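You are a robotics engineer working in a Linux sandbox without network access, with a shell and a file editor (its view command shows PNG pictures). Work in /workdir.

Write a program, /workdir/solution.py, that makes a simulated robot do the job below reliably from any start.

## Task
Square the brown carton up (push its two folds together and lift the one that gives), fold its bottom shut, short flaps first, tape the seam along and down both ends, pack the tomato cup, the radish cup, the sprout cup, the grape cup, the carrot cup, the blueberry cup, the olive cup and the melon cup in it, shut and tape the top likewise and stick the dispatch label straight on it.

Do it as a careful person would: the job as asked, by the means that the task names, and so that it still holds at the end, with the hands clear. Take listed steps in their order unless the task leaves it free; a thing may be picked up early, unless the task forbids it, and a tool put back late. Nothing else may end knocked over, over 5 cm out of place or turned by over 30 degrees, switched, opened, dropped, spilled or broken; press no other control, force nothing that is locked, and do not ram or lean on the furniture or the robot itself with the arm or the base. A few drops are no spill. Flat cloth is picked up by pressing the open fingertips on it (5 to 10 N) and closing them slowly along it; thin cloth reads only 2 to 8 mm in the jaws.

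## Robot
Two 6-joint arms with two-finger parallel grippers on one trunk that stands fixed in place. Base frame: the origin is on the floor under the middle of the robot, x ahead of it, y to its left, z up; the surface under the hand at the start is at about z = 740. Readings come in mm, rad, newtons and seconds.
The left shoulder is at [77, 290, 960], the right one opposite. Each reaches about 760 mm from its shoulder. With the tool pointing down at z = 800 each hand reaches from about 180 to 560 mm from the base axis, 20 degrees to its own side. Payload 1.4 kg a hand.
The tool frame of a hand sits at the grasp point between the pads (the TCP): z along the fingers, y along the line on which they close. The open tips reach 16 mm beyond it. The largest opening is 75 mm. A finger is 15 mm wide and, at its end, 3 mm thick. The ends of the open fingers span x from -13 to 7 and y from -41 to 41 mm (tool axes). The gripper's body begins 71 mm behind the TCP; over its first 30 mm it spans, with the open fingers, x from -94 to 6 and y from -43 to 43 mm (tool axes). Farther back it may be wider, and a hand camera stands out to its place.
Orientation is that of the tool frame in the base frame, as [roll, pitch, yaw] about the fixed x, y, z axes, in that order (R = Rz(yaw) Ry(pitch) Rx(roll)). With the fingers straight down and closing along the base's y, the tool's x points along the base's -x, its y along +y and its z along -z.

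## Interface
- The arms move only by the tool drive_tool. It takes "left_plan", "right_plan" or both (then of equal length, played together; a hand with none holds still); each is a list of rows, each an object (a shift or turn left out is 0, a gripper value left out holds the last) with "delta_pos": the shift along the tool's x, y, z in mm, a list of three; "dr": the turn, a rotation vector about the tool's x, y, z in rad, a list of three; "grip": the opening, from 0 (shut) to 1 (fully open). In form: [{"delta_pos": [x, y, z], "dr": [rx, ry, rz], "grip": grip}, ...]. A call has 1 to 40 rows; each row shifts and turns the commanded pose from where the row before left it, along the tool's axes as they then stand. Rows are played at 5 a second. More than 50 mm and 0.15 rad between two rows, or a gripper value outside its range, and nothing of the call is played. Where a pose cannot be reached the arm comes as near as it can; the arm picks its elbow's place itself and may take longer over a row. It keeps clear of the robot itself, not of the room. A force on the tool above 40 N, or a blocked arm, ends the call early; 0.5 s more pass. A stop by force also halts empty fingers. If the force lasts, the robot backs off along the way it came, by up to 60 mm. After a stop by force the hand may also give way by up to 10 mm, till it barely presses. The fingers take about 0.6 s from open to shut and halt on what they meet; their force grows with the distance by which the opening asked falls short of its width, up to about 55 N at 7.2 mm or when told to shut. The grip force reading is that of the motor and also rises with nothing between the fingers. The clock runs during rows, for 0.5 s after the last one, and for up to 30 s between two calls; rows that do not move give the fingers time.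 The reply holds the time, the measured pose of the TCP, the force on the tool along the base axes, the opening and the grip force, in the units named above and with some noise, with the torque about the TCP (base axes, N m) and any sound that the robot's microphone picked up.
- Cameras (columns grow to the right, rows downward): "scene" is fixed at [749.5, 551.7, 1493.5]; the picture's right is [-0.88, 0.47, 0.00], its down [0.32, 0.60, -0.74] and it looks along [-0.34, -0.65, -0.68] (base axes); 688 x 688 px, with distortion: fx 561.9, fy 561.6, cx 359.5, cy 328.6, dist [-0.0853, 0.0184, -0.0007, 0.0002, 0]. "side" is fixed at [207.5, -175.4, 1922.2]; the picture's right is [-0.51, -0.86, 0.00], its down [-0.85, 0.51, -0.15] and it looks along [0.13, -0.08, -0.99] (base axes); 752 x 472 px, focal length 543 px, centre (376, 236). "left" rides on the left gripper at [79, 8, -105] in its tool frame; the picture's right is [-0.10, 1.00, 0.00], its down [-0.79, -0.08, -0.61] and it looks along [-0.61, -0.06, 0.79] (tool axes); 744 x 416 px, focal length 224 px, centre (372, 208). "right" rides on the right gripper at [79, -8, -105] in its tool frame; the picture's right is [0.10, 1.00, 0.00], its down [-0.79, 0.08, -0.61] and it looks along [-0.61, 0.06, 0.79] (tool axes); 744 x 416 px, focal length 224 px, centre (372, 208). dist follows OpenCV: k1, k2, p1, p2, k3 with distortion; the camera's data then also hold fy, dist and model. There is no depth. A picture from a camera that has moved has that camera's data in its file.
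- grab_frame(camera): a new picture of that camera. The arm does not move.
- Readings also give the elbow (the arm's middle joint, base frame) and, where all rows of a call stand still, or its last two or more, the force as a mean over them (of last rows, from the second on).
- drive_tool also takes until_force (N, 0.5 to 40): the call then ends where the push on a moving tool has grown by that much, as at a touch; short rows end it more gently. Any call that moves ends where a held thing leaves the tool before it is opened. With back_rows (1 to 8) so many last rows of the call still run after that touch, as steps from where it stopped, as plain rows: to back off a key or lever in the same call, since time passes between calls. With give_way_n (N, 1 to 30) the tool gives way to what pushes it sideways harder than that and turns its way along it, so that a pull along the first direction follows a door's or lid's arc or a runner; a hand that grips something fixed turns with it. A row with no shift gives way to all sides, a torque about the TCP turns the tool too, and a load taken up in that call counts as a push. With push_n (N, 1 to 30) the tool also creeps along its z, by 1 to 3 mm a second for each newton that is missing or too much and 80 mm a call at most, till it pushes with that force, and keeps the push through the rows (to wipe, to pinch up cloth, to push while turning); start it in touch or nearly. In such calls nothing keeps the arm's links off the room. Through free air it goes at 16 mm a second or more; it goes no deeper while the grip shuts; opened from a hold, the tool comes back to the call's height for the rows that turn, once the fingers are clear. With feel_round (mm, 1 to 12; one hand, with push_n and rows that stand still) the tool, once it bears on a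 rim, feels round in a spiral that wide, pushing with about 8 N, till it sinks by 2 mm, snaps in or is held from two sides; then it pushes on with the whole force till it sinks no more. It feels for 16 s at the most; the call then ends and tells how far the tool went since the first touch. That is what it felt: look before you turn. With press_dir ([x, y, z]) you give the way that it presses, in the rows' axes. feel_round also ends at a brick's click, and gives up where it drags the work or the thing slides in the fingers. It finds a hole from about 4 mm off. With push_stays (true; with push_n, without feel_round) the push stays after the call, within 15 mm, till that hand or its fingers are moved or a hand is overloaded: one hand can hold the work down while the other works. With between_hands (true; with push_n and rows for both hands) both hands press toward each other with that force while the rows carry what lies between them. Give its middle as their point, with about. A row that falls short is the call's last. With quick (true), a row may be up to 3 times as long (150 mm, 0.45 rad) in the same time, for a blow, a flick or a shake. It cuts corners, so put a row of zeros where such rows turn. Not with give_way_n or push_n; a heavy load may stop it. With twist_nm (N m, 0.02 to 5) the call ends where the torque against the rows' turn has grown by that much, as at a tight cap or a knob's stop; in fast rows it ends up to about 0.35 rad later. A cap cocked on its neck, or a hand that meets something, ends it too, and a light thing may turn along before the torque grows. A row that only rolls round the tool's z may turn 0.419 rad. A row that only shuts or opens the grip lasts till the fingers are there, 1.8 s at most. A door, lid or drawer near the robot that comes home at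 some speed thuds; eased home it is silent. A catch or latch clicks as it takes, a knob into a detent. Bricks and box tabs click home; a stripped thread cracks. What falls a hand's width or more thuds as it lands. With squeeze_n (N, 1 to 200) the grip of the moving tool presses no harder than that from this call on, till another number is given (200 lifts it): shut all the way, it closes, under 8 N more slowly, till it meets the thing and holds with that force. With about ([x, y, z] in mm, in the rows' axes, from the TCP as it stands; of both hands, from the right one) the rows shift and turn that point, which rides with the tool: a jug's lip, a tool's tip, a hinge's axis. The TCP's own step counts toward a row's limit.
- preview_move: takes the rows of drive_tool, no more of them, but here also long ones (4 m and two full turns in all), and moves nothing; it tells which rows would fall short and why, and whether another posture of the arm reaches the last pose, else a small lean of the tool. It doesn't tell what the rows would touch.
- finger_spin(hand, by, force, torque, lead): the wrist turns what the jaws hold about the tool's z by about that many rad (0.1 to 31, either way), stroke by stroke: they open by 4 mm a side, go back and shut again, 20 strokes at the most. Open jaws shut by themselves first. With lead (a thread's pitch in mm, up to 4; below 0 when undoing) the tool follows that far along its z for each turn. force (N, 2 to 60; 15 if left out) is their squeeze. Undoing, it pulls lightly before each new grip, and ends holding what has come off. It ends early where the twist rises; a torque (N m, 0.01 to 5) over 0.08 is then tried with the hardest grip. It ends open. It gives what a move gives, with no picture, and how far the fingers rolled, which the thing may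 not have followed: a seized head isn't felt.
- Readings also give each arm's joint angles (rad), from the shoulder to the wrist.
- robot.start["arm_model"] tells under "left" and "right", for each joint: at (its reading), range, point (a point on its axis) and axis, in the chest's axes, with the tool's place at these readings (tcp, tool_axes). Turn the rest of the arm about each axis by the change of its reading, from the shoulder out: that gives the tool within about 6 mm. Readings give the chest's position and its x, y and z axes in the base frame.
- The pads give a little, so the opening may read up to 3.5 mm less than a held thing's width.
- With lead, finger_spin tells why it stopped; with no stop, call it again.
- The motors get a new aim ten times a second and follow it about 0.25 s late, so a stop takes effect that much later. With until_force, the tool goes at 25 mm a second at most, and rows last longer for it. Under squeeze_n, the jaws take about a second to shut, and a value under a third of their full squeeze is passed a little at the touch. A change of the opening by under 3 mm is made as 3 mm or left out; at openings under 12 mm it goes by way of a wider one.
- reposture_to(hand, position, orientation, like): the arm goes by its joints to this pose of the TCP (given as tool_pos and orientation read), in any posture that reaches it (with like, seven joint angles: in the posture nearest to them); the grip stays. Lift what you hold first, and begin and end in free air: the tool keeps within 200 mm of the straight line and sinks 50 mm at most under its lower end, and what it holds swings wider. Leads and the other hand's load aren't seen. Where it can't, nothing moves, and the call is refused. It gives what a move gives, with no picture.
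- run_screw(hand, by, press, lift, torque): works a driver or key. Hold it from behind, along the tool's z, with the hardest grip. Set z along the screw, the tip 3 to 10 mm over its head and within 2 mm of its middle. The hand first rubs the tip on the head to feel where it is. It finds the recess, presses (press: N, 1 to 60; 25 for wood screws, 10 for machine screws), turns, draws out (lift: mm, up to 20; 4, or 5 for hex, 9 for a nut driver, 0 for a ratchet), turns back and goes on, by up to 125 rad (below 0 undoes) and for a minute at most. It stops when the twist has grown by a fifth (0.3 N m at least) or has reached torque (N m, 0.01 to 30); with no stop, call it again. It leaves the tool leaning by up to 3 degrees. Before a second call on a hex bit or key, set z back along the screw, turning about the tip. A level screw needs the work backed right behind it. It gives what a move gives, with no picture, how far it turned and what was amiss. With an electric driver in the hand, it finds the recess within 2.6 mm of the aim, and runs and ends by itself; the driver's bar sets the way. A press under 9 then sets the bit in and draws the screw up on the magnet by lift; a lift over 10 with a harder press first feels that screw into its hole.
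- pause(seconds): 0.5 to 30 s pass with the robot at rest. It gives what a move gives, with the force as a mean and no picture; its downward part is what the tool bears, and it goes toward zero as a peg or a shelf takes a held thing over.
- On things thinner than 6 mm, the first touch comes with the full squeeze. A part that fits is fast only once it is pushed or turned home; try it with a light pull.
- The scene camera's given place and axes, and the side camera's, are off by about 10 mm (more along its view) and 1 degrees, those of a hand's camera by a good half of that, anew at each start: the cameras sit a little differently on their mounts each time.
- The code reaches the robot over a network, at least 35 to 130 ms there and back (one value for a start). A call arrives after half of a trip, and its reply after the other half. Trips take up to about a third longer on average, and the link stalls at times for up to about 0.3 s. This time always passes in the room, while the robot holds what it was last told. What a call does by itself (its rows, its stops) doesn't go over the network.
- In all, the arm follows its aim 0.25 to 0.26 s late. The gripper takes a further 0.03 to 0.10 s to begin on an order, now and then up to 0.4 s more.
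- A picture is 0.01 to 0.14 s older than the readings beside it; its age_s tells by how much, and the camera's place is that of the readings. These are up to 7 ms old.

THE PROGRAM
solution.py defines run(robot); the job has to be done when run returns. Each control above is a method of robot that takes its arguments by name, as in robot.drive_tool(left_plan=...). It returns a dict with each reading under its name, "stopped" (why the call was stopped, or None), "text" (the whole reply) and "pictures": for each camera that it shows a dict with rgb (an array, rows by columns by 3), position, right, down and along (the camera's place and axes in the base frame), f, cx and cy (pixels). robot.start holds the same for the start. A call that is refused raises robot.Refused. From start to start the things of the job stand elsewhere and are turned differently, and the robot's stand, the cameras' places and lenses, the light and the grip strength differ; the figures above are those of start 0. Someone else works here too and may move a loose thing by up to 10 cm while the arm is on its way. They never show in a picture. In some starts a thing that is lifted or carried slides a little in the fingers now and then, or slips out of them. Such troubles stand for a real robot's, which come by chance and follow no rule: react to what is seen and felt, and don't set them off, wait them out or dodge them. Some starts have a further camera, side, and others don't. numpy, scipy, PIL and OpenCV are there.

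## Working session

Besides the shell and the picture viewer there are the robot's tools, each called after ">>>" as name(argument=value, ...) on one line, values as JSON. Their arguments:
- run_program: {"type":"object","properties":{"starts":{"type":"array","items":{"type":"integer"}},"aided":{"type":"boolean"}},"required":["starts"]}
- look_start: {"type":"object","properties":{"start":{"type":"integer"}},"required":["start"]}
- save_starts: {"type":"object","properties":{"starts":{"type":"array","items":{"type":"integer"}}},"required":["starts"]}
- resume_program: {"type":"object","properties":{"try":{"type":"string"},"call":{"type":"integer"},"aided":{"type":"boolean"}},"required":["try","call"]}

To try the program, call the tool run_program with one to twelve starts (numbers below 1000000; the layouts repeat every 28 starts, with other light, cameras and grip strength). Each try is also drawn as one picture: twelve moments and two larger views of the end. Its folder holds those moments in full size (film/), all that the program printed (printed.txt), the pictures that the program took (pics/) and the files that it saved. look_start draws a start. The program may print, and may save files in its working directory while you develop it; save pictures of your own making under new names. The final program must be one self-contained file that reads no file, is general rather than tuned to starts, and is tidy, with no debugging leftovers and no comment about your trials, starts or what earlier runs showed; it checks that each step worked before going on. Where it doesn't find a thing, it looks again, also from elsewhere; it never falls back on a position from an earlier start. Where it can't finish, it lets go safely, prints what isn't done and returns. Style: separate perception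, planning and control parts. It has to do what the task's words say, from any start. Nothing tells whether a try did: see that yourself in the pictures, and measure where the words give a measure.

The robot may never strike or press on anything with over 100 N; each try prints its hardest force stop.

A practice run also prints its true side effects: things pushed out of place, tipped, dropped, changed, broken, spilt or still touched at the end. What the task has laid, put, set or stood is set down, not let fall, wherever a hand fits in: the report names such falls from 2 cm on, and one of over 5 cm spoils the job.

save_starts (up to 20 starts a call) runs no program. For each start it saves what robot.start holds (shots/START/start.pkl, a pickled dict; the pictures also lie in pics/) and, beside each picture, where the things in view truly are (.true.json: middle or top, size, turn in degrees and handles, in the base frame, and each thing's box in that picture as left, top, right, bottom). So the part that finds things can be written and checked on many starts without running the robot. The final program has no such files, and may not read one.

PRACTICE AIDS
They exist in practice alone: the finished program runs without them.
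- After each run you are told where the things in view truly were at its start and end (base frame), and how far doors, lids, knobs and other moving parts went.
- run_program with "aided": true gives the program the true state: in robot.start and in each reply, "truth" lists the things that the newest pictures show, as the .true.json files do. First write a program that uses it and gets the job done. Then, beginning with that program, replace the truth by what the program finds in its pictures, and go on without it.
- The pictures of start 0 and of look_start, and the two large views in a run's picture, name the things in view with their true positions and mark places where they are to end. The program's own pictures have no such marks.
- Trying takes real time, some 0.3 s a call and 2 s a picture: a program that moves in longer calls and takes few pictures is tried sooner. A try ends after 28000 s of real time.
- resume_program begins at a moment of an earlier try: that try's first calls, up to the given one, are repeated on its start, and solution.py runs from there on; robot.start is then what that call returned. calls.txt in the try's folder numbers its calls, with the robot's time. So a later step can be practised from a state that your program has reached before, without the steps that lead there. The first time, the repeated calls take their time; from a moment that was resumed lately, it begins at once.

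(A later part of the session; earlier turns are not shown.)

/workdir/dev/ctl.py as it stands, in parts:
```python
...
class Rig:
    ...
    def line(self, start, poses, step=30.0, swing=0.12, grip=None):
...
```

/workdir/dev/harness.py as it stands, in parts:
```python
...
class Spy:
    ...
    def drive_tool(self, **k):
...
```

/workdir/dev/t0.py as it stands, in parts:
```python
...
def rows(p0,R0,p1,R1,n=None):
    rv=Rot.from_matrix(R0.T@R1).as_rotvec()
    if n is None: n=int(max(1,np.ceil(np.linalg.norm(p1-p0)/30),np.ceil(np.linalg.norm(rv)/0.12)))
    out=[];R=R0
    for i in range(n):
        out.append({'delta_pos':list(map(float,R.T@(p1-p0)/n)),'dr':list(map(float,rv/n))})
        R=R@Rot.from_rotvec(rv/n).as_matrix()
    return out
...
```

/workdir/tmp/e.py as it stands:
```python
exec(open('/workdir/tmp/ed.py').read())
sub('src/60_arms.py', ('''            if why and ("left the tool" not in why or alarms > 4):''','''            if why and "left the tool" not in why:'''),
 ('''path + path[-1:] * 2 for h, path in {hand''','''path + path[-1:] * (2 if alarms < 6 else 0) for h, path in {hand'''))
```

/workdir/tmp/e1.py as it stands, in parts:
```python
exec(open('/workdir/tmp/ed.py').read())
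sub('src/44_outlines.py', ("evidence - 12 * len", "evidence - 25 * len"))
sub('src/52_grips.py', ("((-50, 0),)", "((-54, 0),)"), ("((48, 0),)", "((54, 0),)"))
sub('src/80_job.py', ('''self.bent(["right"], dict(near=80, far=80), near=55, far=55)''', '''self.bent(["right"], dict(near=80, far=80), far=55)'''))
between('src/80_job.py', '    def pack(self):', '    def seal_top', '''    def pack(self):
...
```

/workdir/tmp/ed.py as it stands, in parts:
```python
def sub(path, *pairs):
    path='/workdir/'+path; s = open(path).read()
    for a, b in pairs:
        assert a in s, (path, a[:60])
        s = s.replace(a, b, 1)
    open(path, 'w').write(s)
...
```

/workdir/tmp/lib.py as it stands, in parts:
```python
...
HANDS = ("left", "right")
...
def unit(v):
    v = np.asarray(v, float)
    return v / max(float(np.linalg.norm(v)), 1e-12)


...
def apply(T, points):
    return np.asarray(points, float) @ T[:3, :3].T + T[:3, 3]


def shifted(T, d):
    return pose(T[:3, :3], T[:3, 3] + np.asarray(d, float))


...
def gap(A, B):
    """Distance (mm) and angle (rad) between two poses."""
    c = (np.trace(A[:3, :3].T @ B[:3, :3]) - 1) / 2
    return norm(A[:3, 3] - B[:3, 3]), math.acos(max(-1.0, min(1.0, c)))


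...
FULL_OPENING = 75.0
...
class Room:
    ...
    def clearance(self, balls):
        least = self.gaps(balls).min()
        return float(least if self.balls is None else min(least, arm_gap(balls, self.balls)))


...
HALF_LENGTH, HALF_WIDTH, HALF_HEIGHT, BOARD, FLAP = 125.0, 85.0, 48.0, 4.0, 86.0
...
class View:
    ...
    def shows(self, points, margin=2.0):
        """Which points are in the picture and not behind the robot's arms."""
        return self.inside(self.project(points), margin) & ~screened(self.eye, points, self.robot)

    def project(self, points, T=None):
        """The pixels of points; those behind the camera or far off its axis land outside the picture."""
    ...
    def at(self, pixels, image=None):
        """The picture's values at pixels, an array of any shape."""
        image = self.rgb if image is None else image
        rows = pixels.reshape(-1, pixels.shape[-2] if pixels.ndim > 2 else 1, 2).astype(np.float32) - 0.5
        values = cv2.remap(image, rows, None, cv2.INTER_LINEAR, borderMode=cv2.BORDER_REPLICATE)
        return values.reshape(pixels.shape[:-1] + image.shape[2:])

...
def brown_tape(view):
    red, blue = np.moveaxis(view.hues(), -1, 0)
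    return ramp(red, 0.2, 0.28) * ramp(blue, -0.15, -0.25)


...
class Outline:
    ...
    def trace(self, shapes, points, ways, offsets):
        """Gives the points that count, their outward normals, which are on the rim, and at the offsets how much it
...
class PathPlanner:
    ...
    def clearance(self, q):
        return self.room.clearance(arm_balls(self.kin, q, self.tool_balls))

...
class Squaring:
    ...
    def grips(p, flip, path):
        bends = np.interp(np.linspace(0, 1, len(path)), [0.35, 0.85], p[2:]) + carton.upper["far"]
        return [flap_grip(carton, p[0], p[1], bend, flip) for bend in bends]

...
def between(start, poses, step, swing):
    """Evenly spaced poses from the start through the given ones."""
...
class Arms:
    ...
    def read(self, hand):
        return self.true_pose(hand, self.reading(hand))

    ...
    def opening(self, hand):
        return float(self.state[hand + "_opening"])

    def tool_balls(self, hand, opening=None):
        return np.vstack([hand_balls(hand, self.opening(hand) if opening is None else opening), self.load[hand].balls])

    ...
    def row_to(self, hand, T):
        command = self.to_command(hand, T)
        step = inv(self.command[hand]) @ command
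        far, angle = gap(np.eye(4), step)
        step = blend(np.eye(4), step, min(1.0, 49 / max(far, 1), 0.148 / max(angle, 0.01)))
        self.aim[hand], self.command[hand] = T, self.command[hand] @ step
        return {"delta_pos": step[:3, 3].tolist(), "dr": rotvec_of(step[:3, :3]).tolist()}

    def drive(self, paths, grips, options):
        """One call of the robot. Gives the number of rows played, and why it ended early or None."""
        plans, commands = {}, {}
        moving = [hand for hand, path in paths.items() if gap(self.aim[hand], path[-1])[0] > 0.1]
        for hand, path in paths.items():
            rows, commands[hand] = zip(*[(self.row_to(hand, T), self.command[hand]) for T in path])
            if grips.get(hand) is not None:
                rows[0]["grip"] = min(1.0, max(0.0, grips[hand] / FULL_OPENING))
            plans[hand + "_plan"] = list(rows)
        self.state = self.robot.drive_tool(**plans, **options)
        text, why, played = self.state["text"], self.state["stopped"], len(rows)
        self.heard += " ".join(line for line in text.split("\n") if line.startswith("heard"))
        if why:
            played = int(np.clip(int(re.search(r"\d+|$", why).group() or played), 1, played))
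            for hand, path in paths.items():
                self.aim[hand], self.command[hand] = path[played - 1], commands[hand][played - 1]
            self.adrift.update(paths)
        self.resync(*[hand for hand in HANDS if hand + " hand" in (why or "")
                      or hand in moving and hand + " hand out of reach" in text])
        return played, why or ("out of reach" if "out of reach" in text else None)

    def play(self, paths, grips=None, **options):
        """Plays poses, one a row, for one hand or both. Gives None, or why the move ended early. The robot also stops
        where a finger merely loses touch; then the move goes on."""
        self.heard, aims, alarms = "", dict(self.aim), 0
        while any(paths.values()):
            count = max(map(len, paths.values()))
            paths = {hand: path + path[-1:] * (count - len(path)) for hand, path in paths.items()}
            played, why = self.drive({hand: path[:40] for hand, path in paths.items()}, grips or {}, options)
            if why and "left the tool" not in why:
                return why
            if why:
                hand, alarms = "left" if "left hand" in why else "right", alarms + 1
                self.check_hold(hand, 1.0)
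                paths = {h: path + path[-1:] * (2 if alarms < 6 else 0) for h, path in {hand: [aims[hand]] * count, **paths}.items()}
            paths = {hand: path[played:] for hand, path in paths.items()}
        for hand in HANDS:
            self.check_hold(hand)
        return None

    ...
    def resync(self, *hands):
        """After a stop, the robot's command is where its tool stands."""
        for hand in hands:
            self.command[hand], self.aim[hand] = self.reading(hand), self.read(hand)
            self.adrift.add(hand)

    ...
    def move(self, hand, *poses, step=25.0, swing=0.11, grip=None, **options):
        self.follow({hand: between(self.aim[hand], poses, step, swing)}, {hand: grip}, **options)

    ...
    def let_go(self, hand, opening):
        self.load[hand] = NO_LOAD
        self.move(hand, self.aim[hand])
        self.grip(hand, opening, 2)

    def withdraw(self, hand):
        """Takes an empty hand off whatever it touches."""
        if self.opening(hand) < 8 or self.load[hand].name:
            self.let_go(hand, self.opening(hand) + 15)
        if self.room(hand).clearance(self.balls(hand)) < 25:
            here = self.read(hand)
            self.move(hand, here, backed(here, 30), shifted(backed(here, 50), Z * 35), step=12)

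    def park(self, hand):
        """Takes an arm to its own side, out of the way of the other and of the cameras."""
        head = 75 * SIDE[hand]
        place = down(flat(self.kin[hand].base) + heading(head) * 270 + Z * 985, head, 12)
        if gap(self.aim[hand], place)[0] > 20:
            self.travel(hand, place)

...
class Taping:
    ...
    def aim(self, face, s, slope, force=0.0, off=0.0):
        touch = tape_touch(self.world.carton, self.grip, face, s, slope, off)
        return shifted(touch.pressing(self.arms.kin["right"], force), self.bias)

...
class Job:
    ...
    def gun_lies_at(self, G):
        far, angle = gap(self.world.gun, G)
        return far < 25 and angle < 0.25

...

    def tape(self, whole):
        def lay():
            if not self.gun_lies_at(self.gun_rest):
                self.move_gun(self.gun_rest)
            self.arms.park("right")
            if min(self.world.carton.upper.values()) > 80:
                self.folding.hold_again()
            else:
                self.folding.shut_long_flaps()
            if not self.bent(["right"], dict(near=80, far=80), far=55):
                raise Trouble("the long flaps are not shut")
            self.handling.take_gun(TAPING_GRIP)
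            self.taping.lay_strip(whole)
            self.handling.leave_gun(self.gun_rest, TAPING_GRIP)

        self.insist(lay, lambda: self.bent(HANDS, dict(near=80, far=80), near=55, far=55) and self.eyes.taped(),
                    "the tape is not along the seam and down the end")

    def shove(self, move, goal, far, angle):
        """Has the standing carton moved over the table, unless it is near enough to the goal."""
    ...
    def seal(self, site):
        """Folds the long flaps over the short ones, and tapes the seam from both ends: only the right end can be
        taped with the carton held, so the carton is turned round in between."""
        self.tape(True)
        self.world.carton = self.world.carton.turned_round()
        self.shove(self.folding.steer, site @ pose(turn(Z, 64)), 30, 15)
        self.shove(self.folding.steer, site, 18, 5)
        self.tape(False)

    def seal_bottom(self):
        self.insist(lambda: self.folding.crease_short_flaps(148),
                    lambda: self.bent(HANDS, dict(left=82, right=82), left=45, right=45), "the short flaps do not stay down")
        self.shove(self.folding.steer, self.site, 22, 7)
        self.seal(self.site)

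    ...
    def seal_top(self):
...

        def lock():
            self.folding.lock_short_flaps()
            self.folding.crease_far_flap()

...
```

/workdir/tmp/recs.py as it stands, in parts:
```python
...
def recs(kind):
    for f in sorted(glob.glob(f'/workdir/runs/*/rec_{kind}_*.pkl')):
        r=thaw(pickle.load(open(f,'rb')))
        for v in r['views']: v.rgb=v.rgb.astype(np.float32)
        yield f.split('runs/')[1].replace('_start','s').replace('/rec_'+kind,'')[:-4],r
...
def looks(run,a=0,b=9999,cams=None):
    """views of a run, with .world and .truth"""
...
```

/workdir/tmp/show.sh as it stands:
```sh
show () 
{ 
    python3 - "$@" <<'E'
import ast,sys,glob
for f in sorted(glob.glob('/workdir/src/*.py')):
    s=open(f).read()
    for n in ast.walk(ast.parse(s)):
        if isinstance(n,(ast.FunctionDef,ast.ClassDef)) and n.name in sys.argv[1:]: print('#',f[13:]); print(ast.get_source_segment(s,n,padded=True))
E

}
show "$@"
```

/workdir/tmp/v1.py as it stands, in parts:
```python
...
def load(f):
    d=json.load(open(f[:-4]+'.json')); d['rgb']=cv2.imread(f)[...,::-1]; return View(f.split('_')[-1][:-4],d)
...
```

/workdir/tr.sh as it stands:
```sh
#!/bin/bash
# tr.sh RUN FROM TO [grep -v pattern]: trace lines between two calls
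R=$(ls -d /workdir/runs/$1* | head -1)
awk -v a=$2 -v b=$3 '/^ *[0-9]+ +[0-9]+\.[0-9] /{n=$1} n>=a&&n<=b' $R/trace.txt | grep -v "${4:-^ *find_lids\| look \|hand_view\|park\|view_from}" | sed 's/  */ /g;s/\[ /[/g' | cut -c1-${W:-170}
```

```bash
cd /workdir; W=150 ./tr.sh 118_start306 262 304 "^ *find_lids\| look " | cut -c1-150 | grep -v "press_long"; W=170 ./tr.sh 118_start303 690 745 | grep -v "fit_carton" | cut -c1-170 | head -50
```

```text
262 503.4 hand_view:2193 R[217 -249 1231] e[1 0 -3] a1 F[1 0 0] o13.8 
 fit_carton 0.85 at [407. -74. 874.] yaw -86 pitch 0 roll 0 skew 92 up [93, 93, -2, 0] low [0, 0, 0, 0]
 true at [405. -74. 874.] yaw -86 pitch 0 roll -0 skew 92 up [95, 96, -1, -1] low [1, 0, 0, 0]
266 511.9 park:2126 R[131 -560 985] e[1 0 0] a0 F[1 0 2] o13.8 
277 538.7 shut_long_flap:2843 L[414 -24 1074] e[-1 -2 -1] a0 F[0 1 -4] o34.3 
287 552.8 hold_long_flap:2823 L[436 -13 933] e[20 -21 64] a15 F[-2 9 24] o32.5 
288 559.0 hand_view:2193 R[284 -220 1152] e[3 -2 -1] a0 F[2 0 4] o13.8 
 fit_carton 0.89 at [410. -74. 874.] yaw -86 pitch 0 roll 0 skew 91 up [93, 93, 90, 90] low [0, 0, 0, 0]
 true at [410. -77. 874.] yaw -86 pitch -0 roll -0 skew 92 up [94, 93, 90, 89] low [0, 0, 0, 0]
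292 566.5 hand_view:2193 R[267 -490 950] e[-2 0 -1] a1 F[0 2 1] o13.8 
 find_gun [227. -471. 769.] 16
 ?? lift_gun:2555 right [265. -460. 879.] j5 -0.06 robot/b17 49 arm 322: a pose is out of the right arm's reach
294 570.4 withdraw:2119 L[396 11 990] e[-2 -3 6] a1 F[1 0 -2] o34.3 
295 579.2 hand_view:2193 L[345 191 1102] e[-1 0 -1] a1 F[-2 -1 -2] o34.3 
297 587.4 hand_view:2193 R[265 -183 1107] e[-1 1 0] a0 F[2 0 2] o13.8 
 fit_carton 0.44 at [365. -18. 874.] yaw -77 pitch 0 roll 0 skew 98 up [93, 93, 90, 89] low [0, 0, 0, 0]
 true at [354. -24. 874.] yaw -71 pitch 0 roll 0 skew 92 up [94, 95, 53, 52] low [0, 0, 0, 0]
 fit_carton 0.91 at [354. -22. 874.] yaw -70 pitch 0 roll 0 skew 92 up [94, 95, 53, 52] low [0, 0, 0, 0]
 true at [354. -24. 874.] yaw -71 pitch 0 roll 0 skew 92 up [94, 95, 53, 52] low [0, 0, 0, 0]
301 600.4 hand_view:2193 R[269 -483 950] e[-1 -2 -1] a1 F[-2 4 -1] o13.8 
 find_gun [226. -471. 769.] 16 err [1.1 1. 0. ] -0.3
303 604.4 lift_gun:2555 R[241 -466 878] e[1 1 -1] a1 F[4 -2 0] o52.0 
304 605.6 lift_gun:2556 R[239 -466 815] e[-1 1 1] a1 F[0 0 2] o52.0 
690 1392.9 leave:2803 L[498 20 890] e[19 -1 24] a5 F[-6 4 -6] o45.2 
691 1395.4 leave:2804 L[435 48 957] e[29 -9 33] a11 F[1 1 1] o44.0 stopped in row 8 (left hand): the held thing left the tool; the commanded pose i
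692 1396.4 leave:2804 L[406 58 925] e[0 1 1] a1 F[4 -4 0] o44.0 
693 1397.1 crease_far_fla:2815 R[427 -169 874] e[9 3 4] a3 F[-4 -1 1] o42.4 
694 1398.1 crease_far_fla:2815 R[430 -168 864] e[10 2 4] a3 F[-6 -2 0] o42.4 
695 1399.7 crease_far_fla:2815 R[432 -169 860] e[6 0 12] a2 F[-5 0 18] o44.8 
697 1409.0 crease_far_fla:2817 R[454 -161 951] e[3 3 2] a2 F[0 0 -3] o45.2 
699 1414.7 anchor left
 true at [376. -56. 790.] yaw -96 pitch 0 roll 0 skew 88 up [63, 86, 0, 8] low [90, 90, 90, 92]
 true at [376. -56. 790.] yaw -96 pitch 0 roll 0 skew 88 up [63, 86, 0, 8] low [90, 90, 90, 92]
705 1426.0 lock_short_fla:2789 L[454 69 952] e[0 0 1] a0 F[-6 4 -2] o75.0 
706 1428.5 lock_short_fla:2789 R[435 -194 953] e[4 1 1] a2 F[-6 0 -2] o75.0 
707 1430.4 lock_short_fla:2790 L[468 37 887] e[0 -1 1] a0 F[1 2 2] o75.0 R[455 -163 890] e[6 3 5] a2 F[0 -1 2] o75.0 
708 1431.8 lean_on:2784 L[466 30 869] e[0 1 2] a0 F[0 1 5] o70.0 R[456 -155 872] e[6 2 5] a2 F[1 0 2] o70.0 
709 1433.3 lean_on:2784 L[475 31 859] e[13 -9 18] a5 F[-4 2 23] o74.0 R[462 -158 857] e[19 9 15] a5 F[-4 -2 14] o74.2 
710 1434.7 lean_on:2784 L[456 34 853] e[15 -9 17] a5 F[-4 2 23] o43.6 R[445 -157 852] e[23 8 15] a6 F[0 1 15] o44.2 
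711 1435.5 lean_on:2784 L[451 36 851] e[12 -8 16] a4 F[-6 2 23] o43.2 R[440 -158 850] e[21 8 14] a5 F[0 1 17] o44.2 
712 1436.7 lean_on:2784 L[445 36 848] e[15 -11 16] a5 F[0 1 18] o43.6 R[435 -156 849] e[25 11 16] a6 F[4 0 12] o44.6 
713 1437.8 lean_on:2784 L[442 31 848] e[21 -18 20] a7 F[1 -1 13] o43.6 R[434 -155 850] e[33 13 21] a9 F[7 0 6] o41.8 
714 1439.5 lean_on:2784 L[437 32 848] e[23 -21 26] a8 F[-3 -2 13] o39.8 R[429 -155 850] e[35 14 27] a10 F[5 2 7] o38.8 
715 1440.8 lean_on:2784 L[433 32 846] e[22 -21 30] a9 F[-4 0 14] o36.2 R[425 -155 849] e[36 14 32] a11 F[-2 1 14] o37.6 
716 1442.2 lean_on:2784 L[431 32 846] e[22 -21 33] a10 F[0 -2 14] o33.8 R[422 -155 848] e[34 14 36] a11 F[-2 0 12] o33.8 the left wrist leant on something, up to 5 N
717 1444.6 leave:2803 R[430 -150 868] e[5 3 3] a2 F[3 2 -2] o42.8 the left wrist leant on something, up to 5 N
718 1446.8 leave:2804 R[358 -184 927] e[6 2 3] a3 F[3 2 0] o42.8 the left wrist leant on something, up to 4 N
719 1448.5 crease_far_fla:2808 R[389 -146 939] e[5 2 2] a2 F[-4 -2 -1] o42.8 
720 1449.6 crease_far_fla:2809 R[392 -146 905] e[5 2 4] a2 F[0 0 2] o42.8 
721 1450.4 crease_far_fla:2810 R[388 -148 900] e[5 2 1] a2 F[4 3 0] o42.8 
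722 1451.2 crease_far_fla:2810 R[387 -148 901] e[5 2 1] a2 F[1 2 -1] o42.8 
723 1453.0 crease_far_fla:2812 R[381 -149 890] e[14 3 6] a4 F[3 1 4] o43.0 the left wrist leant on something, up to 5 N
724 1454.4 crease_far_fla:2812 R[376 -149 884] e[25 5 9] a7 F[0 0 6] o43.2 
725 1455.2 crease_far_fla:2812 R[375 -150 883] e[25 5 9] a7 F[-1 0 4] o43.2 
726 1457.6 leave:2803 L[441 28 867] e[0 -2 1] a1 F[-1 0 -3] o43.6 
727 1459.7 leave:2804 L[376 74 923] e[1 -2 -1] a0 F[5 -3 -1] o43.8 
728 1460.5 crease_far_fla:2815 R[373 -149 879] e[23 5 9] a7 F[0 -1 5] o43.2 
729 1461.5 crease_far_fla:2815 R[369 -148 867] e[18 4 6] a5 F[-3 -2 5] o43.0 
730 1462.4 crease_far_fla:2815 R[370 -148 855] e[14 4 6] a4 F[1 0 9] o42.8 
732 1471.8 crease_far_fla:2817 R[385 -145 950] e[3 3 0] a2 F[0 0 -2] o42.8 
 true at [376. -56. 790.] yaw -96 pitch -0 roll -0 skew 88 up [86, 89, -2, 51] low [94, 90, 90, 92]
740 1488.9 anchor right
741 1494.5 press_long_fla:2833 L[323 5 987] e[1 0 -1] a0 F[0 0 3] o33.8 
742 1496.0 press_long_fla:2836 L[323 7 955] e[1 0 -1] a0 F[0 -3 -3] o33.8 
743 1497.2 press_long_fla:2836 L[333 7 952] e[0 -3 14] a4 F[-2 -1 3] o33.4 
744 1498.4 press_long_fla:2836 L[352 5 948] e[2 -6 23] a6 F[-5 1 6] o33.2 
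745 1499.5 press_long_fla:2836 L[372 2 938] e[2 -6 23] a5 F[-4 4 9] o33.2 
```

```bash
cd /workdir; W=150 ./tr.sh 118_start303 668 690 | cut -c1-150; for s in 298 300 301 304 305 307 309; do grep -m1 -B6 "leave:2803" runs/118_start$s/trace.txt | sed 's/  */ /g;s/\[ /[/g' | sed -n '1p;3p;6p' | cut -d' ' -f3- | cut -c14-120; done; bash tmp/show.sh straddle | tail -n +2
```

```text
668 1360.8 lock_short_fla:2789 R[513 -202 955] e[0 -1 3] a1 F[-2 0 0] o74.8 
669 1362.8 lock_short_fla:2790 L[507 36 886] e[-2 2 0] a0 F[-6 4 -1] o75.0 R[524 -169 888] e[-2 0 3] a1 F[1 1 2] o74.8 
670 1364.2 lean_on:2784 L[507 27 869] e[-1 1 2] a1 F[-8 5 2] o75.0 R[523 -162 870] e[-1 -2 3] a0 F[0 -2 4] o74.8 
671 1366.0 lean_on:2784 L[519 28 859] e[19 -9 20] a6 F[0 0 20] o75.0 R[535 -164 862] e[16 5 20] a5 F[-3 0 22] o75.0 
672 1367.4 lean_on:2784 L[519 28 860] e[35 -9 24] a10 F[3 2 21] o53.2 R[535 -164 862] e[34 6 25] a9 F[3 0 22] o53.6 
673 1368.3 lean_on:2784 L[514 31 858] e[38 -7 24] a10 F[4 3 19] o45.0 R[530 -166 862] e[38 5 26] a10 F[4 -2 23] o45.2 
674 1369.5 lean_on:2784 L[507 31 857] e[40 -8 25] a11 F[6 2 12] o44.0 R[522 -168 859] e[40 5 27] a11 F[6 -1 13] o44.8 
675 1370.7 lean_on:2784 L[500 31 857] e[41 -10 30] a12 F[8 0 10] o43.4 R[515 -169 859] e[43 6 31] a12 F[8 -1 10] o42.2 
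676 1372.4 lean_on:2784 L[492 30 856] e[39 -11 34] a12 F[8 1 10] o39.6 R[506 -169 858] e[42 7 37] a12 F[5 -2 12] o40.0 
677 1373.9 lean_on:2784 L[492 30 864] e[43 -11 46] a13 F[1 1 3] o39.2 R[507 -169 865] e[49 8 51] a13 F[-1 -1 2] o36.8 stopped in row 3 (right hand): t
678 1375.3 lean_on:2784 L[491 30 863] e[42 -12 45] a12 F[1 2 3] o37.6 R[496 -170 854] e[38 6 40] a12 F[2 -2 18] o37.2 
679 1376.8 lean_on:2784 L[490 30 863] e[42 -10 50] a11 F[-1 1 0] o34.8 R[503 -169 865] e[48 7 57] a13 F[1 1 3] o34.8 stopped in row 2 (right hand): th
680 1377.9 lean_on:2784 L[489 30 862] e[41 -11 48] a12 F[-2 2 2] o34.0 R[492 -171 854] e[37 5 46] a13 F[8 0 16] o35.6 
681 1380.3 leave:2803 R[495 -166 862] e[0 -4 -3] a1 F[-1 -1 0] o42.2 
682 1382.5 leave:2804 R[425 -208 917] e[-3 -1 -6] a3 F[4 2 -1] o42.4 
683 1384.2 crease_far_fla:2808 R[449 -165 927] e[-5 -2 -10] a3 F[-7 -1 -2] o42.4 
684 1384.9 anchor right
685 1386.1 crease_far_fla:2809 R[455 -163 902] e[-1 0 1] a0 F[0 0 3] o42.4 
686 1386.9 crease_far_fla:2810 R[456 -164 901] e[-2 0 0] a0 F[-5 0 -1] o42.4 
687 1388.4 crease_far_fla:2812 R[450 -165 888] e[14 4 6] a4 F[6 2 3] o42.8 
688 1389.8 crease_far_fla:2812 R[449 -166 885] e[30 6 12] a8 F[1 -1 6] o42.8 
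689 1390.6 crease_far_fla:2812 R[450 -166 884] e[30 6 11] a8 F[0 -2 6] o43.0 
690 1392.9 leave:2803 L[498 20 890] e[19 -1 24] a5 F[-6 4 -6] o45.2 
L[504 26 860] e[33 -8 24] a9 F[6 0 15] o44.6 R[525 -172 861] e[37 3 22] a9 F[4 -2 17] o44.5 
L[486 26 855] e[31 -11 25] a9 F[9 -3 7] o41.5 R[506 -174 856] e[39 4 24] a9 F[4 -1 10] o43.2 
L[467 26 850] e[24 -12 34] a9 F[4 -1 9] o34.7 R[486 -172 850] e[35 8 38] a11 F[3 0 10] o35.0 
L[508 26 859] e[34 -9 24] a9 F[5 1 16] o43.7 R[523 -166 859] e[33 8 21] a9 F[3 -1 19] o44.2 
L[486 26 852] e[28 -13 23] a8 F[7 -2 8] o43.2 R[504 -168 854] e[35 8 23] a10 F[7 0 8] o40.8 
L[469 24 848] e[23 -15 33] a9 F[2 -1 10] o35.0 R[482 -170 846] e[30 9 35] a10 F[4 0 9] o33.6 
L[505 27 860] e[33 -9 26] a9 F[3 0 20] o44.6 R[520 -166 860] e[32 7 23] a9 F[2 0 17] o44.2 
L[486 26 854] e[31 -13 26] a9 F[7 -2 9] o41.2 R[502 -168 854] e[34 8 25] a9 F[9 2 6] o43.6 
L[466 24 848] e[23 -16 35] a10 F[4 -1 10] o35.6 R[480 -170 846] e[29 8 37] a10 F[2 1 11] o34.3 
L[514 31 859] e[38 -8 24] a10 F[4 4 20] o45.0 R[532 -165 860] e[39 5 23] a9 F[4 0 18] o45.2 
L[497 30 855] e[37 -12 26] a10 F[6 0 10] o41.4 R[514 -168 856] e[41 5 27] a10 F[8 1 8] o41.6 
L[474 29 848] e[27 -14 34] a10 F[6 0 11] o34.2 R[492 -168 848] e[36 7 39] a11 F[2 -1 10] o34.2 
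L[503 21 859] e[31 -10 22] a9 F[3 0 18] o44.5 R[521 -175 859] e[29 2 19] a8 F[4 0 16] o45.0 
L[484 21 853] e[29 -13 22] a9 F[4 -2 9] o44.2 R[504 -176 854] e[33 4 22] a9 F[6 0 8] o41.6 
L[467 20 849] e[23 -15 32] a10 F[4 -3 9] o33.3 R[487 -177 849] e[32 5 37] a11 F[5 1 7] o35.6 
L[505 28 858] e[32 -9 24] a9 F[6 0 15] o44.9 R[524 -169 860] e[34 3 23] a9 F[3 0 20] o45.4 
L[486 28 853] e[30 -12 25] a9 F[8 -2 7] o41.4 R[505 -171 855] e[36 4 26] a10 F[5 -1 10] o41.5 
L[468 27 848] e[23 -14 35] a10 F[4 0 9] o35.3 R[485 -172 848] e[32 5 39] a10 F[5 0 9] o34.0 
L[504 31 859] e[32 -9 23] a8 F[4 2 16] o44.6 R[526 -160 863] e[38 9 23] a10 F[1 1 25] o45.6 
L[487 32 854] e[32 -10 25] a9 F[4 1 8] o41.5 R[512 -160 862] e[43 12 30] a12 F[1 0 15] o42.0 
L[468 31 849] e[26 -12 35] a9 F[3 0 10] o33.8 R[486 -164 848] e[34 10 36] a11 F[5 -1 10] o34.3 
def straddle(carton, hand, short, far, slack=0.0):
    """A hand astride the far flap, as two touches: its inner fingertip on the short flap at its own end, and its
    outer finger on the far flap's edge, or `slack` mm off it."""
    along, F = carton.T[:3, 0], carton.flap(hand, short)
    R = turn(along, max(12, far + 4)) @ down(along, bearing(along * SIDE[hand]), 24)[:3, :3]
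    tip = apply(F, [0, BOARD / 2, 45]) + carton.T[:3, 1] * (HALF_WIDTH - 34)
    edge = apply(carton.flap("far", far), [0, BOARD / 2, FLAP]) - along * SIDE[hand] * 85
    outward = R[:, 1] * SIDE[hand]
    opening = min(FULL_OPENING, (edge - tip) @ outward - 2 + slack)
    T = tool_at(tip, R, TIP - Y * SIDE[hand] * (opening / 2 + 2))
    return Touch(T, tip, -F[:3, 1], opening), Touch(T, edge, -outward, opening)
```

```bash
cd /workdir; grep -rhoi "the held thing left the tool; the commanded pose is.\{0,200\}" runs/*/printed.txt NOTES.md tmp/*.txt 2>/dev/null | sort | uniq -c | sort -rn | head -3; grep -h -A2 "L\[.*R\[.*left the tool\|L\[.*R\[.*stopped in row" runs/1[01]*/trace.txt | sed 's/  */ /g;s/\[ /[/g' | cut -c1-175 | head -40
```

```text
      1 the held thing left the tool; the commanded pose is now the measured one [351.8  99.3 813.3] [ 359.9 -190.2  914.7] [-0.5, -0.5, 2.7]
703 1463.0 lean_on:2529 L[491 25 864] e[44 -15 46] a15 F[1 1 2] o39.5 R[504 -164 866] e[48 14 50] a15 F[1 0 3] o37.8 stopped in row 3 (right hand): the held thing left the too
704 1464.1 lean_on:2529 L[490 24 864] e[43 -16 46] a15 F[0 1 0] o38.2 R[501 -166 865] e[45 12 50] a14 F[-3 -1 0] o37.7 stopped in row 2 (left hand): the held thing left the to
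705 1465.5 lean_on:2529 L[485 25 864] e[38 -15 46] a14 F[1 1 2] o38.4 R[502 -166 866] e[45 12 51] a15 F[-2 0 0] o37.6 stopped in row 2 (left hand): the held thing left the too
706 1467.0 lean_on:2529 L[484 26 864] e[37 -14 46] a14 F[1 2 3] o38.4 R[502 -166 866] e[46 12 51] a15 F[-1 0 -1] o37.7 stopped in row 2 (left hand): the held thing left the to
707 1468.4 lean_on:2529 L[485 26 864] e[38 -14 46] a13 F[1 1 3] o38.2 R[503 -166 867] e[46 12 51] a15 F[-1 -1 -1] o37.7 stopped in row 2 (left hand): the held thing left the t
708 1469.8 lean_on:2529 L[485 26 864] e[38 -14 46] a14 F[0 2 2] o38.3 R[503 -166 867] e[47 12 52] a15 F[-1 0 -1] o37.7 stopped in row 2 (left hand): the held thing left the to
709 1471.6 withdraw:1984 L[459 37 869] e[11 -5 -60] a3 F[1 0 -1] o37.8 stopped in row 4 (left hand): the held thing left the tool; the commanded pose i
710 1473.6 withdraw:1984 L[440 44 917] e[-9 2 -12] a3 F[3 -4 -5] o38.0 
--
205 398.6 press_through:2686 L[373 -5 968] e[-18 6 25] a34 F[-6 4 3] o49.0 R[457 -174 977] e[43 -19 32] a16 F[-4 -3 19] o28.8 stopped in row 7 (right hand): the force on the t
206 401.0 withdraw:2096 L[368 -2 980] e[-6 -23 -66] a14 F[1 -1 1] o28.2 stopped in row 4 (left hand): the held thing left the tool; the commanded pose i
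207 404.0 withdraw:2096 L[372 26 1042] e[-2 4 -3] a3 F[-7 4 -6] o29.4 
--
225 438.3 press_through:2686 L[380 9 967] e[-4 -3 18] a20 F[0 0 0] o28.8 R[361 -128 964] e[7 0 16] a18 F[1 0 1] o28.5 stopped in row 3 (left hand): the held thing left the too
226 440.2 press_through:2686 L[382 8 958] e[-2 -4 9] a3 F[3 0 12] o29.4 R[355 -128 952] e[1 0 4] a3 F[-1 -1 2] o28.5 
227 442.7 press_through:2686 L[393 8 937] e[-5 -8 12] a8 F[5 -6 16] o27.3 R[334 -143 926] e[-14 -7 0] a8 F[-5 -4 7] o14.6 
--
232 448.7 press_through:2686 L[392 2 941] e[-15 -34 49] a22 F[0 1 17] o27.9 R[328 -156 907] e[-15 -19 8] a11 F[1 0 0] o14.6 stopped in row 3 (left hand): the force on the tool
233 451.3 withdraw:2096 L[408 31 1003] e[5 2 -13] a4 F[4 -3 1] o16.4 
234 453.3 withdraw:2096 R[317 -162 934] e[-7 6 -57] a10 F[0 1 0] o14.6 stopped in row 4 (left hand): the held thing left the tool; the commanded pose i
--
167 311.3 squeeze:2567 L[386 140 756] e[-20 103 -19] a32 F[-4 2 3] o0.4 R[438 -260 908] e[12 -69 -10] a15 F[-3 -1 1] o0.0 stopped in row 2 (left hand): the force on the tool p
168 312.0 let_go:2087 L[389 131 757] e[3 -9 0] a3 F[-1 2 4] o0.0 
169 313.6 let_go:2088 L[390 128 758] e[4 -12 2] a4 F[1 0 1] o14.8 
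--
677 1373.9 lean_on:2784 L[492 30 864] e[43 -11 46] a13 F[1 1 3] o39.2 R[507 -169 865] e[49 8 51] a13 F[-1 -1 2] o36.8 stopped in row 3 (right hand): the held thing left the to
678 1375.3 lean_on:2784 L[491 30 863] e[42 -12 45] a12 F[1 2 3] o37.6 R[496 -170 854] e[38 6 40] a12 F[2 -2 18] o37.2 
679 1376.8 lean_on:2784 L[490 30 863] e[42 -10 50] a11 F[-1 1 0] o34.8 R[503 -169 865] e[48 7 57] a13 F[1 1 3] o34.8 stopped in row 2 (right hand): the held thing left the too
680 1377.9 lean_on:2784 L[489 30 862] e[41 -11 48] a12 F[-2 2 2] o34.0 R[492 -171 854] e[37 5 46] a13 F[8 0 16] o35.6 
681 1380.3 leave:2803 R[495 -166 862] e[0 -4 -3] a1 F[-1 -1 0] o42.2 
```

```bash
cd /workdir; python3 - <<'E'
import glob,re
n=0
for f in sorted(glob.glob('/workdir/runs/*/trace.txt')):
    L=[l.rstrip() for l in open(f)]
    for i,l in enumerate(L):
        m=re.search(r'\((left|right) hand\)',l)
        if not m or 'stopped in' not in l: continue
        h=m[1][0].upper(); o='R' if h=='L' else 'L'
        if (' %s['%o) in l and (' %s['%h) not in l:
            n+=1
            if n>5: continue
            print(f.split('/')[3]); 
            for k in L[i-1:i+4]: print('   ',re.sub(' +',' ',k).replace('[ ','[')[:165])
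print(n)
E
```

```text
093_start6
    129 237.7 lean_on:1844 R[361 -198 904] e[20 -2 16] a7 F[-2 -23 21] o75.6
    130 239.3 bend_past_squa:1852 L[350 77 807] e[5 -140 -148] a19 F[0 -2 0] o0.0 stopped in row 4 (right hand): the held thing left the tool; the commanded pose
    131 240.6 lean_on:1844 R[366 -160 910] e[24 4 26] a9 F[-5 -14 10] o75.2
    132 242.4 lean_on:1844 R[365 -121 903] e[21 5 30] a8 F[-5 -17 24] o75.2
    133 243.4 lean_on:1844 R[366 -115 905] e[22 -17 53] a11 F[-3 -4 11] o74.9 stopped in row 3 (right hand): the force on the tool passed its limit at 48 N (t
102_start29
    186 353.9 lean_on:2359 R[403 -188 902] e[18 -3 15] a6 F[-2 -22 22] o75.6
    187 355.7 bend_past_squa:2371 L[403 85 796] e[-3 -142 -159] a19 F[1 -1 0] o0.0 stopped in row 4 (right hand): the held thing left the tool; the commanded pose
    188 358.6 bend_past_squa:2371 L[404 223 947] e[-2 -5 -8] a1 F[5 -1 0] o0.0 R[403 -179 901] e[18 6 15] a6 F[0 -4 18] o75.2
    189 360.0 lean_on:2359 R[397 -138 902] e[11 14 18] a7 F[-2 -7 15] o75.2
    190 361.6 lean_on:2359 R[401 -90 899] e[11 24 26] a10 F[-4 -11 23] o75.2
104_start29
    196 357.6 look side lw=88 rw=88 bw=91 rbf=0 lbf=0 ([413.0, -81.0, 742.0], -89.0, 0)
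    197 359.7 bend_past_squa:2371 L[405 85 797] e[-3 -142 -158] a19 F[0 0 0] o0.0 stopped in row 4 (right hand): the held thing left the tool; the commanded pose
    198 362.5 bend_past_squa:2371 L[406 221 946] e[-2 -6 -9] a1 F[1 -1 -2] o0.0 R[403 -179 902] e[18 6 15] a6 F[0 -4 15] o75.2
    199 363.9 lean_on:2359 R[401 -140 903] e[14 13 19] a7 F[-3 -7 15] o75.2
    200 363.9 look scene rw=91 bw=88 rbf=0 rtf=0 bbf=0 ([413.0, -35.0, 742.0], -88.0, 0)
115_start289
    207 404.0 withdraw:2096 L[372 26 1042] e[-2 4 -3] a3 F[-7 4 -6] o29.4
    208 406.3 withdraw:2096 R[456 -195 1007] e[10 4 -47] a1 F[0 0 -1] o29.4 stopped in row 5 (left hand): the held thing left the tool; the commanded pose i
    209 408.2 withdraw:2096 L[373 23 1044] e[-1 1 -1] a1 F[-3 2 -2] o28.5 R[449 -202 1046] e[3 -2 -8] a1 F[0 0 -2] o29.4
    210 410.0 hand_view:2170 L[383 92 1121] e[0 -3 -4] a1 F[3 0 1] o27.9
    211 410.8 anchor left
115_start289
    233 451.3 withdraw:2096 L[408 31 1003] e[5 2 -13] a4 F[4 -3 1] o16.4
    234 453.3 withdraw:2096 R[317 -162 934] e[-7 6 -57] a10 F[0 1 0] o14.6 stopped in row 4 (left hand): the held thing left the tool; the commanded pose i
    235 455.6 withdraw:2096 L[404 31 1012] e[2 2 -4] a1 F[1 -1 -2] o13.9 R[315 -172 995] e[-9 -5 4] a11 F[0 0 -2] o14.6
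    236 461.2 hand_view:2170 L[275 153 1144] e[-1 1 0] a1 F[2 0 2] o13.6
    237 462.1 anchor left
5
```

```bash
cd /workdir; for r in 102_start29 112_start201 115_start289; do echo $r; grep -n "self.resync(" runs/$r/solution.py | head -3; done; grep -l "^703 1463.0" runs/*/trace.txt; grep -l "^225 438.3\|^205 398.6\|^167 311.3" runs/*/trace.txt;  W=150 ./tr.sh 115_start289 203 209;  W=150 ./tr.sh 115_start289 223 227; W=150 ./tr.sh 115_start289 231 237 "xxx" | grep -v look
```

```text
102_start29
1866:        self.resync(*[hand for hand in HANDS if hand + " hand" in (why or "") or hand + " hand out of reach" in text])
1986:            self.resync(hand)
112_start201
1905:        self.resync(*[hand for hand in HANDS if hand + " hand" in (why or "") or hand + " hand out of reach" in text])
2032:            self.resync(hand)
115_start289
2016:        self.resync(*[hand for hand in HANDS if hand + " hand" in (why or "") or hand + " hand out of reach" in text])
2144:            self.resync(hand)
runs/112_start196/trace.txt
runs/115_start289/trace.txt
runs/115_start297/trace.txt
203 395.6 press_through:2686 L[381 -5 970] e[-6 15 2] a12 F[-3 13 13] o46.5 R[443 -161 976] e[21 -13 7] a7 F[2 -10 16] o44.0 
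204 396.4 press_through:2686 L[381 -5 970] e[-6 15 2] a12 F[-3 12 12] o46.5 R[443 -161 976] e[21 -13 7] a7 F[1 -9 17] o44.0 
205 398.6 press_through:2686 L[373 -5 968] e[-18 6 25] a34 F[-6 4 3] o49.0 R[457 -174 977] e[43 -19 32] a16 F[-4 -3 19] o28.8 stopped in row 7 (right 
206 401.0 withdraw:2096 L[368 -2 980] e[-6 -23 -66] a14 F[1 -1 1] o28.2 stopped in row 4 (left hand): the held thing left the tool; the commanded pose
207 404.0 withdraw:2096 L[372 26 1042] e[-2 4 -3] a3 F[-7 4 -6] o29.4 
208 406.3 withdraw:2096 R[456 -195 1007] e[10 4 -47] a1 F[0 0 -1] o29.4 stopped in row 5 (left hand): the held thing left the tool; the commanded pose
209 408.2 withdraw:2096 L[373 23 1044] e[-1 1 -1] a1 F[-3 2 -2] o28.5 R[449 -202 1046] e[3 -2 -8] a1 F[0 0 -2] o29.4 
223 434.1 press_through:2686 L[386 18 988] e[2 7 -4] a2 F[8 3 4] o56.1 R[368 -139 988] e[-6 -6 -4] a2 F[-3 -5 3] o56.4 
224 436.3 press_through:2686 L[379 17 976] e[0 8 3] a3 F[6 4 12] o44.3 R[365 -131 972] e[1 -5 0] a2 F[-1 -2 4] o44.6 
225 438.3 press_through:2686 L[380 9 967] e[-4 -3 18] a20 F[0 0 0] o28.8 R[361 -128 964] e[7 0 16] a18 F[1 0 1] o28.5 stopped in row 3 (left hand): th
226 440.2 press_through:2686 L[382 8 958] e[-2 -4 9] a3 F[3 0 12] o29.4 R[355 -128 952] e[1 0 4] a3 F[-1 -1 2] o28.5 
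227 442.7 press_through:2686 L[393 8 937] e[-5 -8 12] a8 F[5 -6 16] o27.3 R[334 -143 926] e[-14 -7 0] a8 F[-5 -4 7] o14.6 
231 447.5 press_through:2686 L[393 9 929] e[-9 -17 23] a12 F[3 -5 30] o28.8 R[335 -149 913] e[-14 -16 -1] a8 F[0 -3 13] o14.6 
232 448.7 press_through:2686 L[392 2 941] e[-15 -34 49] a22 F[0 1 17] o27.9 R[328 -156 907] e[-15 -19 8] a11 F[1 0 0] o14.6 stopped in row 3 (left han
233 451.3 withdraw:2096 L[408 31 1003] e[5 2 -13] a4 F[4 -3 1] o16.4 
234 453.3 withdraw:2096 R[317 -162 934] e[-7 6 -57] a10 F[0 1 0] o14.6 stopped in row 4 (left hand): the held thing left the tool; the commanded pose 
235 455.6 withdraw:2096 L[404 31 1012] e[2 2 -4] a1 F[1 -1 -2] o13.9 R[315 -172 995] e[-9 -5 4] a11 F[0 0 -2] o14.6 
236 461.2 hand_view:2170 L[275 153 1144] e[-1 1 0] a1 F[2 0 2] o13.6 
237 462.1 anchor left
```

```bash
cd /workdir; python3 - <<'E'
exec(open('/workdir/tmp/ed.py').read())
between('src/60_arms.py','    def drive(self, paths','    def play(','''    def drive(self, paths, grips, options):
        """One call of the robot. Gives the number of rows played, and why it ended early or None."""
        plans, moving = {}, [hand for hand, path in paths.items() if gap(self.aim[hand], path[-1])[0] > 0.1]
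        for hand, path in paths.items():
            plans[hand + "_plan"] = rows = [self.row_to(hand, T) for T in path]
            if grips.get(hand) is not None:
                rows[0]["grip"] = min(1.0, max(0.0, grips[hand] / FULL_OPENING))
        self.state = self.robot.drive_tool(**plans, **options)
        text, why, played = self.state["text"], self.state["stopped"], len(rows)
        self.heard += " ".join(line for line in text.split("\\n") if line.startswith("heard"))
        if why:
            self.resync(*[hand for hand in HANDS if hand in paths or hand + " hand" in why])
            return int(np.clip(int(re.search(r"\\d+|$", why).group() or played), 1, played)), why
        self.resync(*[hand for hand in moving if hand + " hand out of reach" in text])
        return played, "out of reach" if "out of reach" in text else None

''')
between('src/60_arms.py','    def withdraw(self','    def park(','''    def withdraw(self, hand):
        """Takes an empty hand off whatever it touches: backward from what it has held, else the clearest way."""
        here, room = self.read(hand), self.room(hand)
        ways = [-here[:3, 2], unit(Z - here[:3, 2]), Z]
        if self.load[hand].name:
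            self.let_go(hand, self.opening(hand) + 15)
            ways = ways[:1]
        balls = self.balls(hand)
        if room.clearance(balls) < 25:
            way = max(ways, key=lambda way: sum(room.clearance(balls[:len(self.tool_balls(hand))] + np.append(way * far, 0)) for far in (15, 40)))
            self.move(hand, here, shifted(here, way * 40), shifted(here, way * 55 + Z * 35), step=12)

''')
sub('src/80_job.py',("return far < 25 and angle < 0.25","return far < 15 and angle < 0.14"),
("""    def tape(self, whole):
        def lay():
""","""    def tape(self, site, whole):
        def lay():
            self.shove(self.folding.steer, site, 25, 8)
"""),("self.tape(True)","self.tape(site, True)"),("self.tape(False)","self.tape(site, False)"),
("""        self.shove(self.folding.steer, self.site, 22, 7)
        self.seal(self.site)""","""        self.seal(self.site)"""),("site, 25, 8)","site, 22, 7)"),
("""        def lock():
""","""        def lock():
            self.shove(self.folding.steer, goal, 25, 8)
"""))
E
bash tmp/show.sh arm_balls hand_balls | grep -v "^#"; sed -n '/^class Room/,/^def \|^class [^R]/p' src/30_body.py | grep -A12 "def clearance"; sed -n '/    def shows/,/    def [a-r]/p' src/40_views.py; grep -n "load\[" src/78_labelling.py src/74_carton_work.py; cat src/*.py > tmp/lib.py; cat > tmp/t2.py <<'E'
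import sys,time,re; sys.path.insert(0,'/workdir/tmp')
exec(open('/workdir/tmp/recs.py').read())
for s in (298,300,303,305,307,309):
    tr=open(f'/workdir/runs/118_start{s}/trace.txt').read().split('\n'); n=0; marks=[]; held=False
    for l in tr:
        m=re.match(r' *(\d+) +\d+\.\d (\w+)',l)
        if m: n=int(m[1]); held=held or m[2].startswith('hold_long')
        if 'true at' in l and held: marks.append(('held',n,4)); held=False
        if 'tape_cover' in l: marks.append(('taped',n,12))
    out=[]
    for kind,n,k in marks:
        vs=looks(f'118_start{s}',n-k,n+1); c=vs[-1].world.carton
        pts=apply(c.T,np.array([[x,y,HALF_HEIGHT+1.5] for x in range(-105,116,10) for y in (-8,0,8)]))
        vs=[v for v in vs if unit(v.eye-pts.mean(0))[2]>0.25]
        L=np.ma.array([v.at(v.project(pts),brown_tape(v).astype(np.float32)) for v in vs],mask=[~v.shows(pts) for v in vs])
        out.append('%s %.2f/%.2f'%(kind,(np.ma.median(L,0)>0.4).mean(),(L.max(0)>0.5).mean()))
    print(s,' | '.join(out))
E
python3 tmp/t2.py
```

```text
def hand_balls(hand, opening):
    """Balls (x, y, z, radius) that cover a hand, in its tool frame; the fingers' balls come first."""
    one = FINGER_BALLS + vec(0, opening / 2, 0, 0)
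    return np.vstack([one, one * vec(1, -1, 1, 1), PALM_BALLS, np.append(CAMERA_IN_TOOL[hand], 20)])
def arm_balls(kin, q, tool_balls):
    """Balls that cover the hand (first) and the moving links of an arm."""
    links = kin.chain(q)
    shoulder, elbow, pitch = (apply(links[k], kin.points[k + 1]) for k in range(3))
    wrist = apply(links[3], kin.wrist0)
    motor = wrist + 1.4 * (apply(links[3], kin.points[4]) - wrist)
    along = unit(pitch - elbow)
    knee = elbow + 14 * along + 56 * cross(along, links[0][:3, :3] @ kin.side0)
    centres = [motor, (motor + pitch) / 2] + [pitch + (knee - pitch) * s for s in (0, 0.2, 0.4, 0.6, 0.8, 1)] \
        + [elbow + (shoulder - elbow) * s for s in (0, 0.15, 0.3)]
    radii = [36, 36, 42, 38, 38, 42, 48, 48, 48, 42, 42]
    return np.vstack([placed(links[-1] @ kin.tool0, tool_balls), np.column_stack([centres, radii])])
    def clearance(self, balls):
        least = self.gaps(balls).min()
        return float(least if self.balls is None else min(least, arm_gap(balls, self.balls)))


def arm_gap(a, b):
    def shows(self, points, margin=2.0):
        """Which points are in the picture and not behind the robot's arms."""
        return self.inside(self.project(points), margin) & ~screened(self.eye, points, self.robot)

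    def project(self, points, T=None):
src/78_labelling.py:25:        arms.load["right"] = Load("label", balls=np.array([[-5, -10, 65, 42.0]]))
src/78_labelling.py:27:        arms.load["right"] = NO_LOAD
src/74_carton_work.py:97:        arms.load[hand] = FLAP_LOAD
298 held 0.00/0.00 | taped 1.00/1.00 | held 0.93/0.93 | taped 1.00/1.00 | held 0.00/0.00 | taped 0.97/1.00 | held 0.85/0.85 | taped 1.00/1.00
300 held 0.00/0.00 | taped 1.00/1.00 | held 0.81/0.79 | taped 1.00/1.00 | held 0.00/0.00 | taped 1.00/1.00 | held 0.86/0.86 | taped 1.00/1.00
303 held 0.00/0.00 | taped 0.97/1.00 | held 0.89/0.89 | taped 1.00/1.00 | held 0.00/0.00 | held 0.00/0.00 | held 0.00/0.00 | taped 0.78/1.00
305 held 0.00/0.00 | taped 1.00/1.00 | held 0.79/0.86 | taped 1.00/1.00 | held 0.00/0.00 | taped 1.00/1.00 | held 0.79/0.79 | taped 1.00/1.00
307 held 0.00/0.00 | taped 1.00/1.00 | held 0.84/0.85 | taped 1.00/1.00 | held 0.00/0.00 | taped 1.00/1.00 | held 0.84/0.84 | taped 1.00/1.00
309 held 0.00/0.00 | taped 1.00/1.00 | held 0.69/0.76 | taped 1.00/1.00 | held 0.00/0.00 | taped 1.00/1.00 | held 0.83/0.83 | taped 1.00/1.00
```

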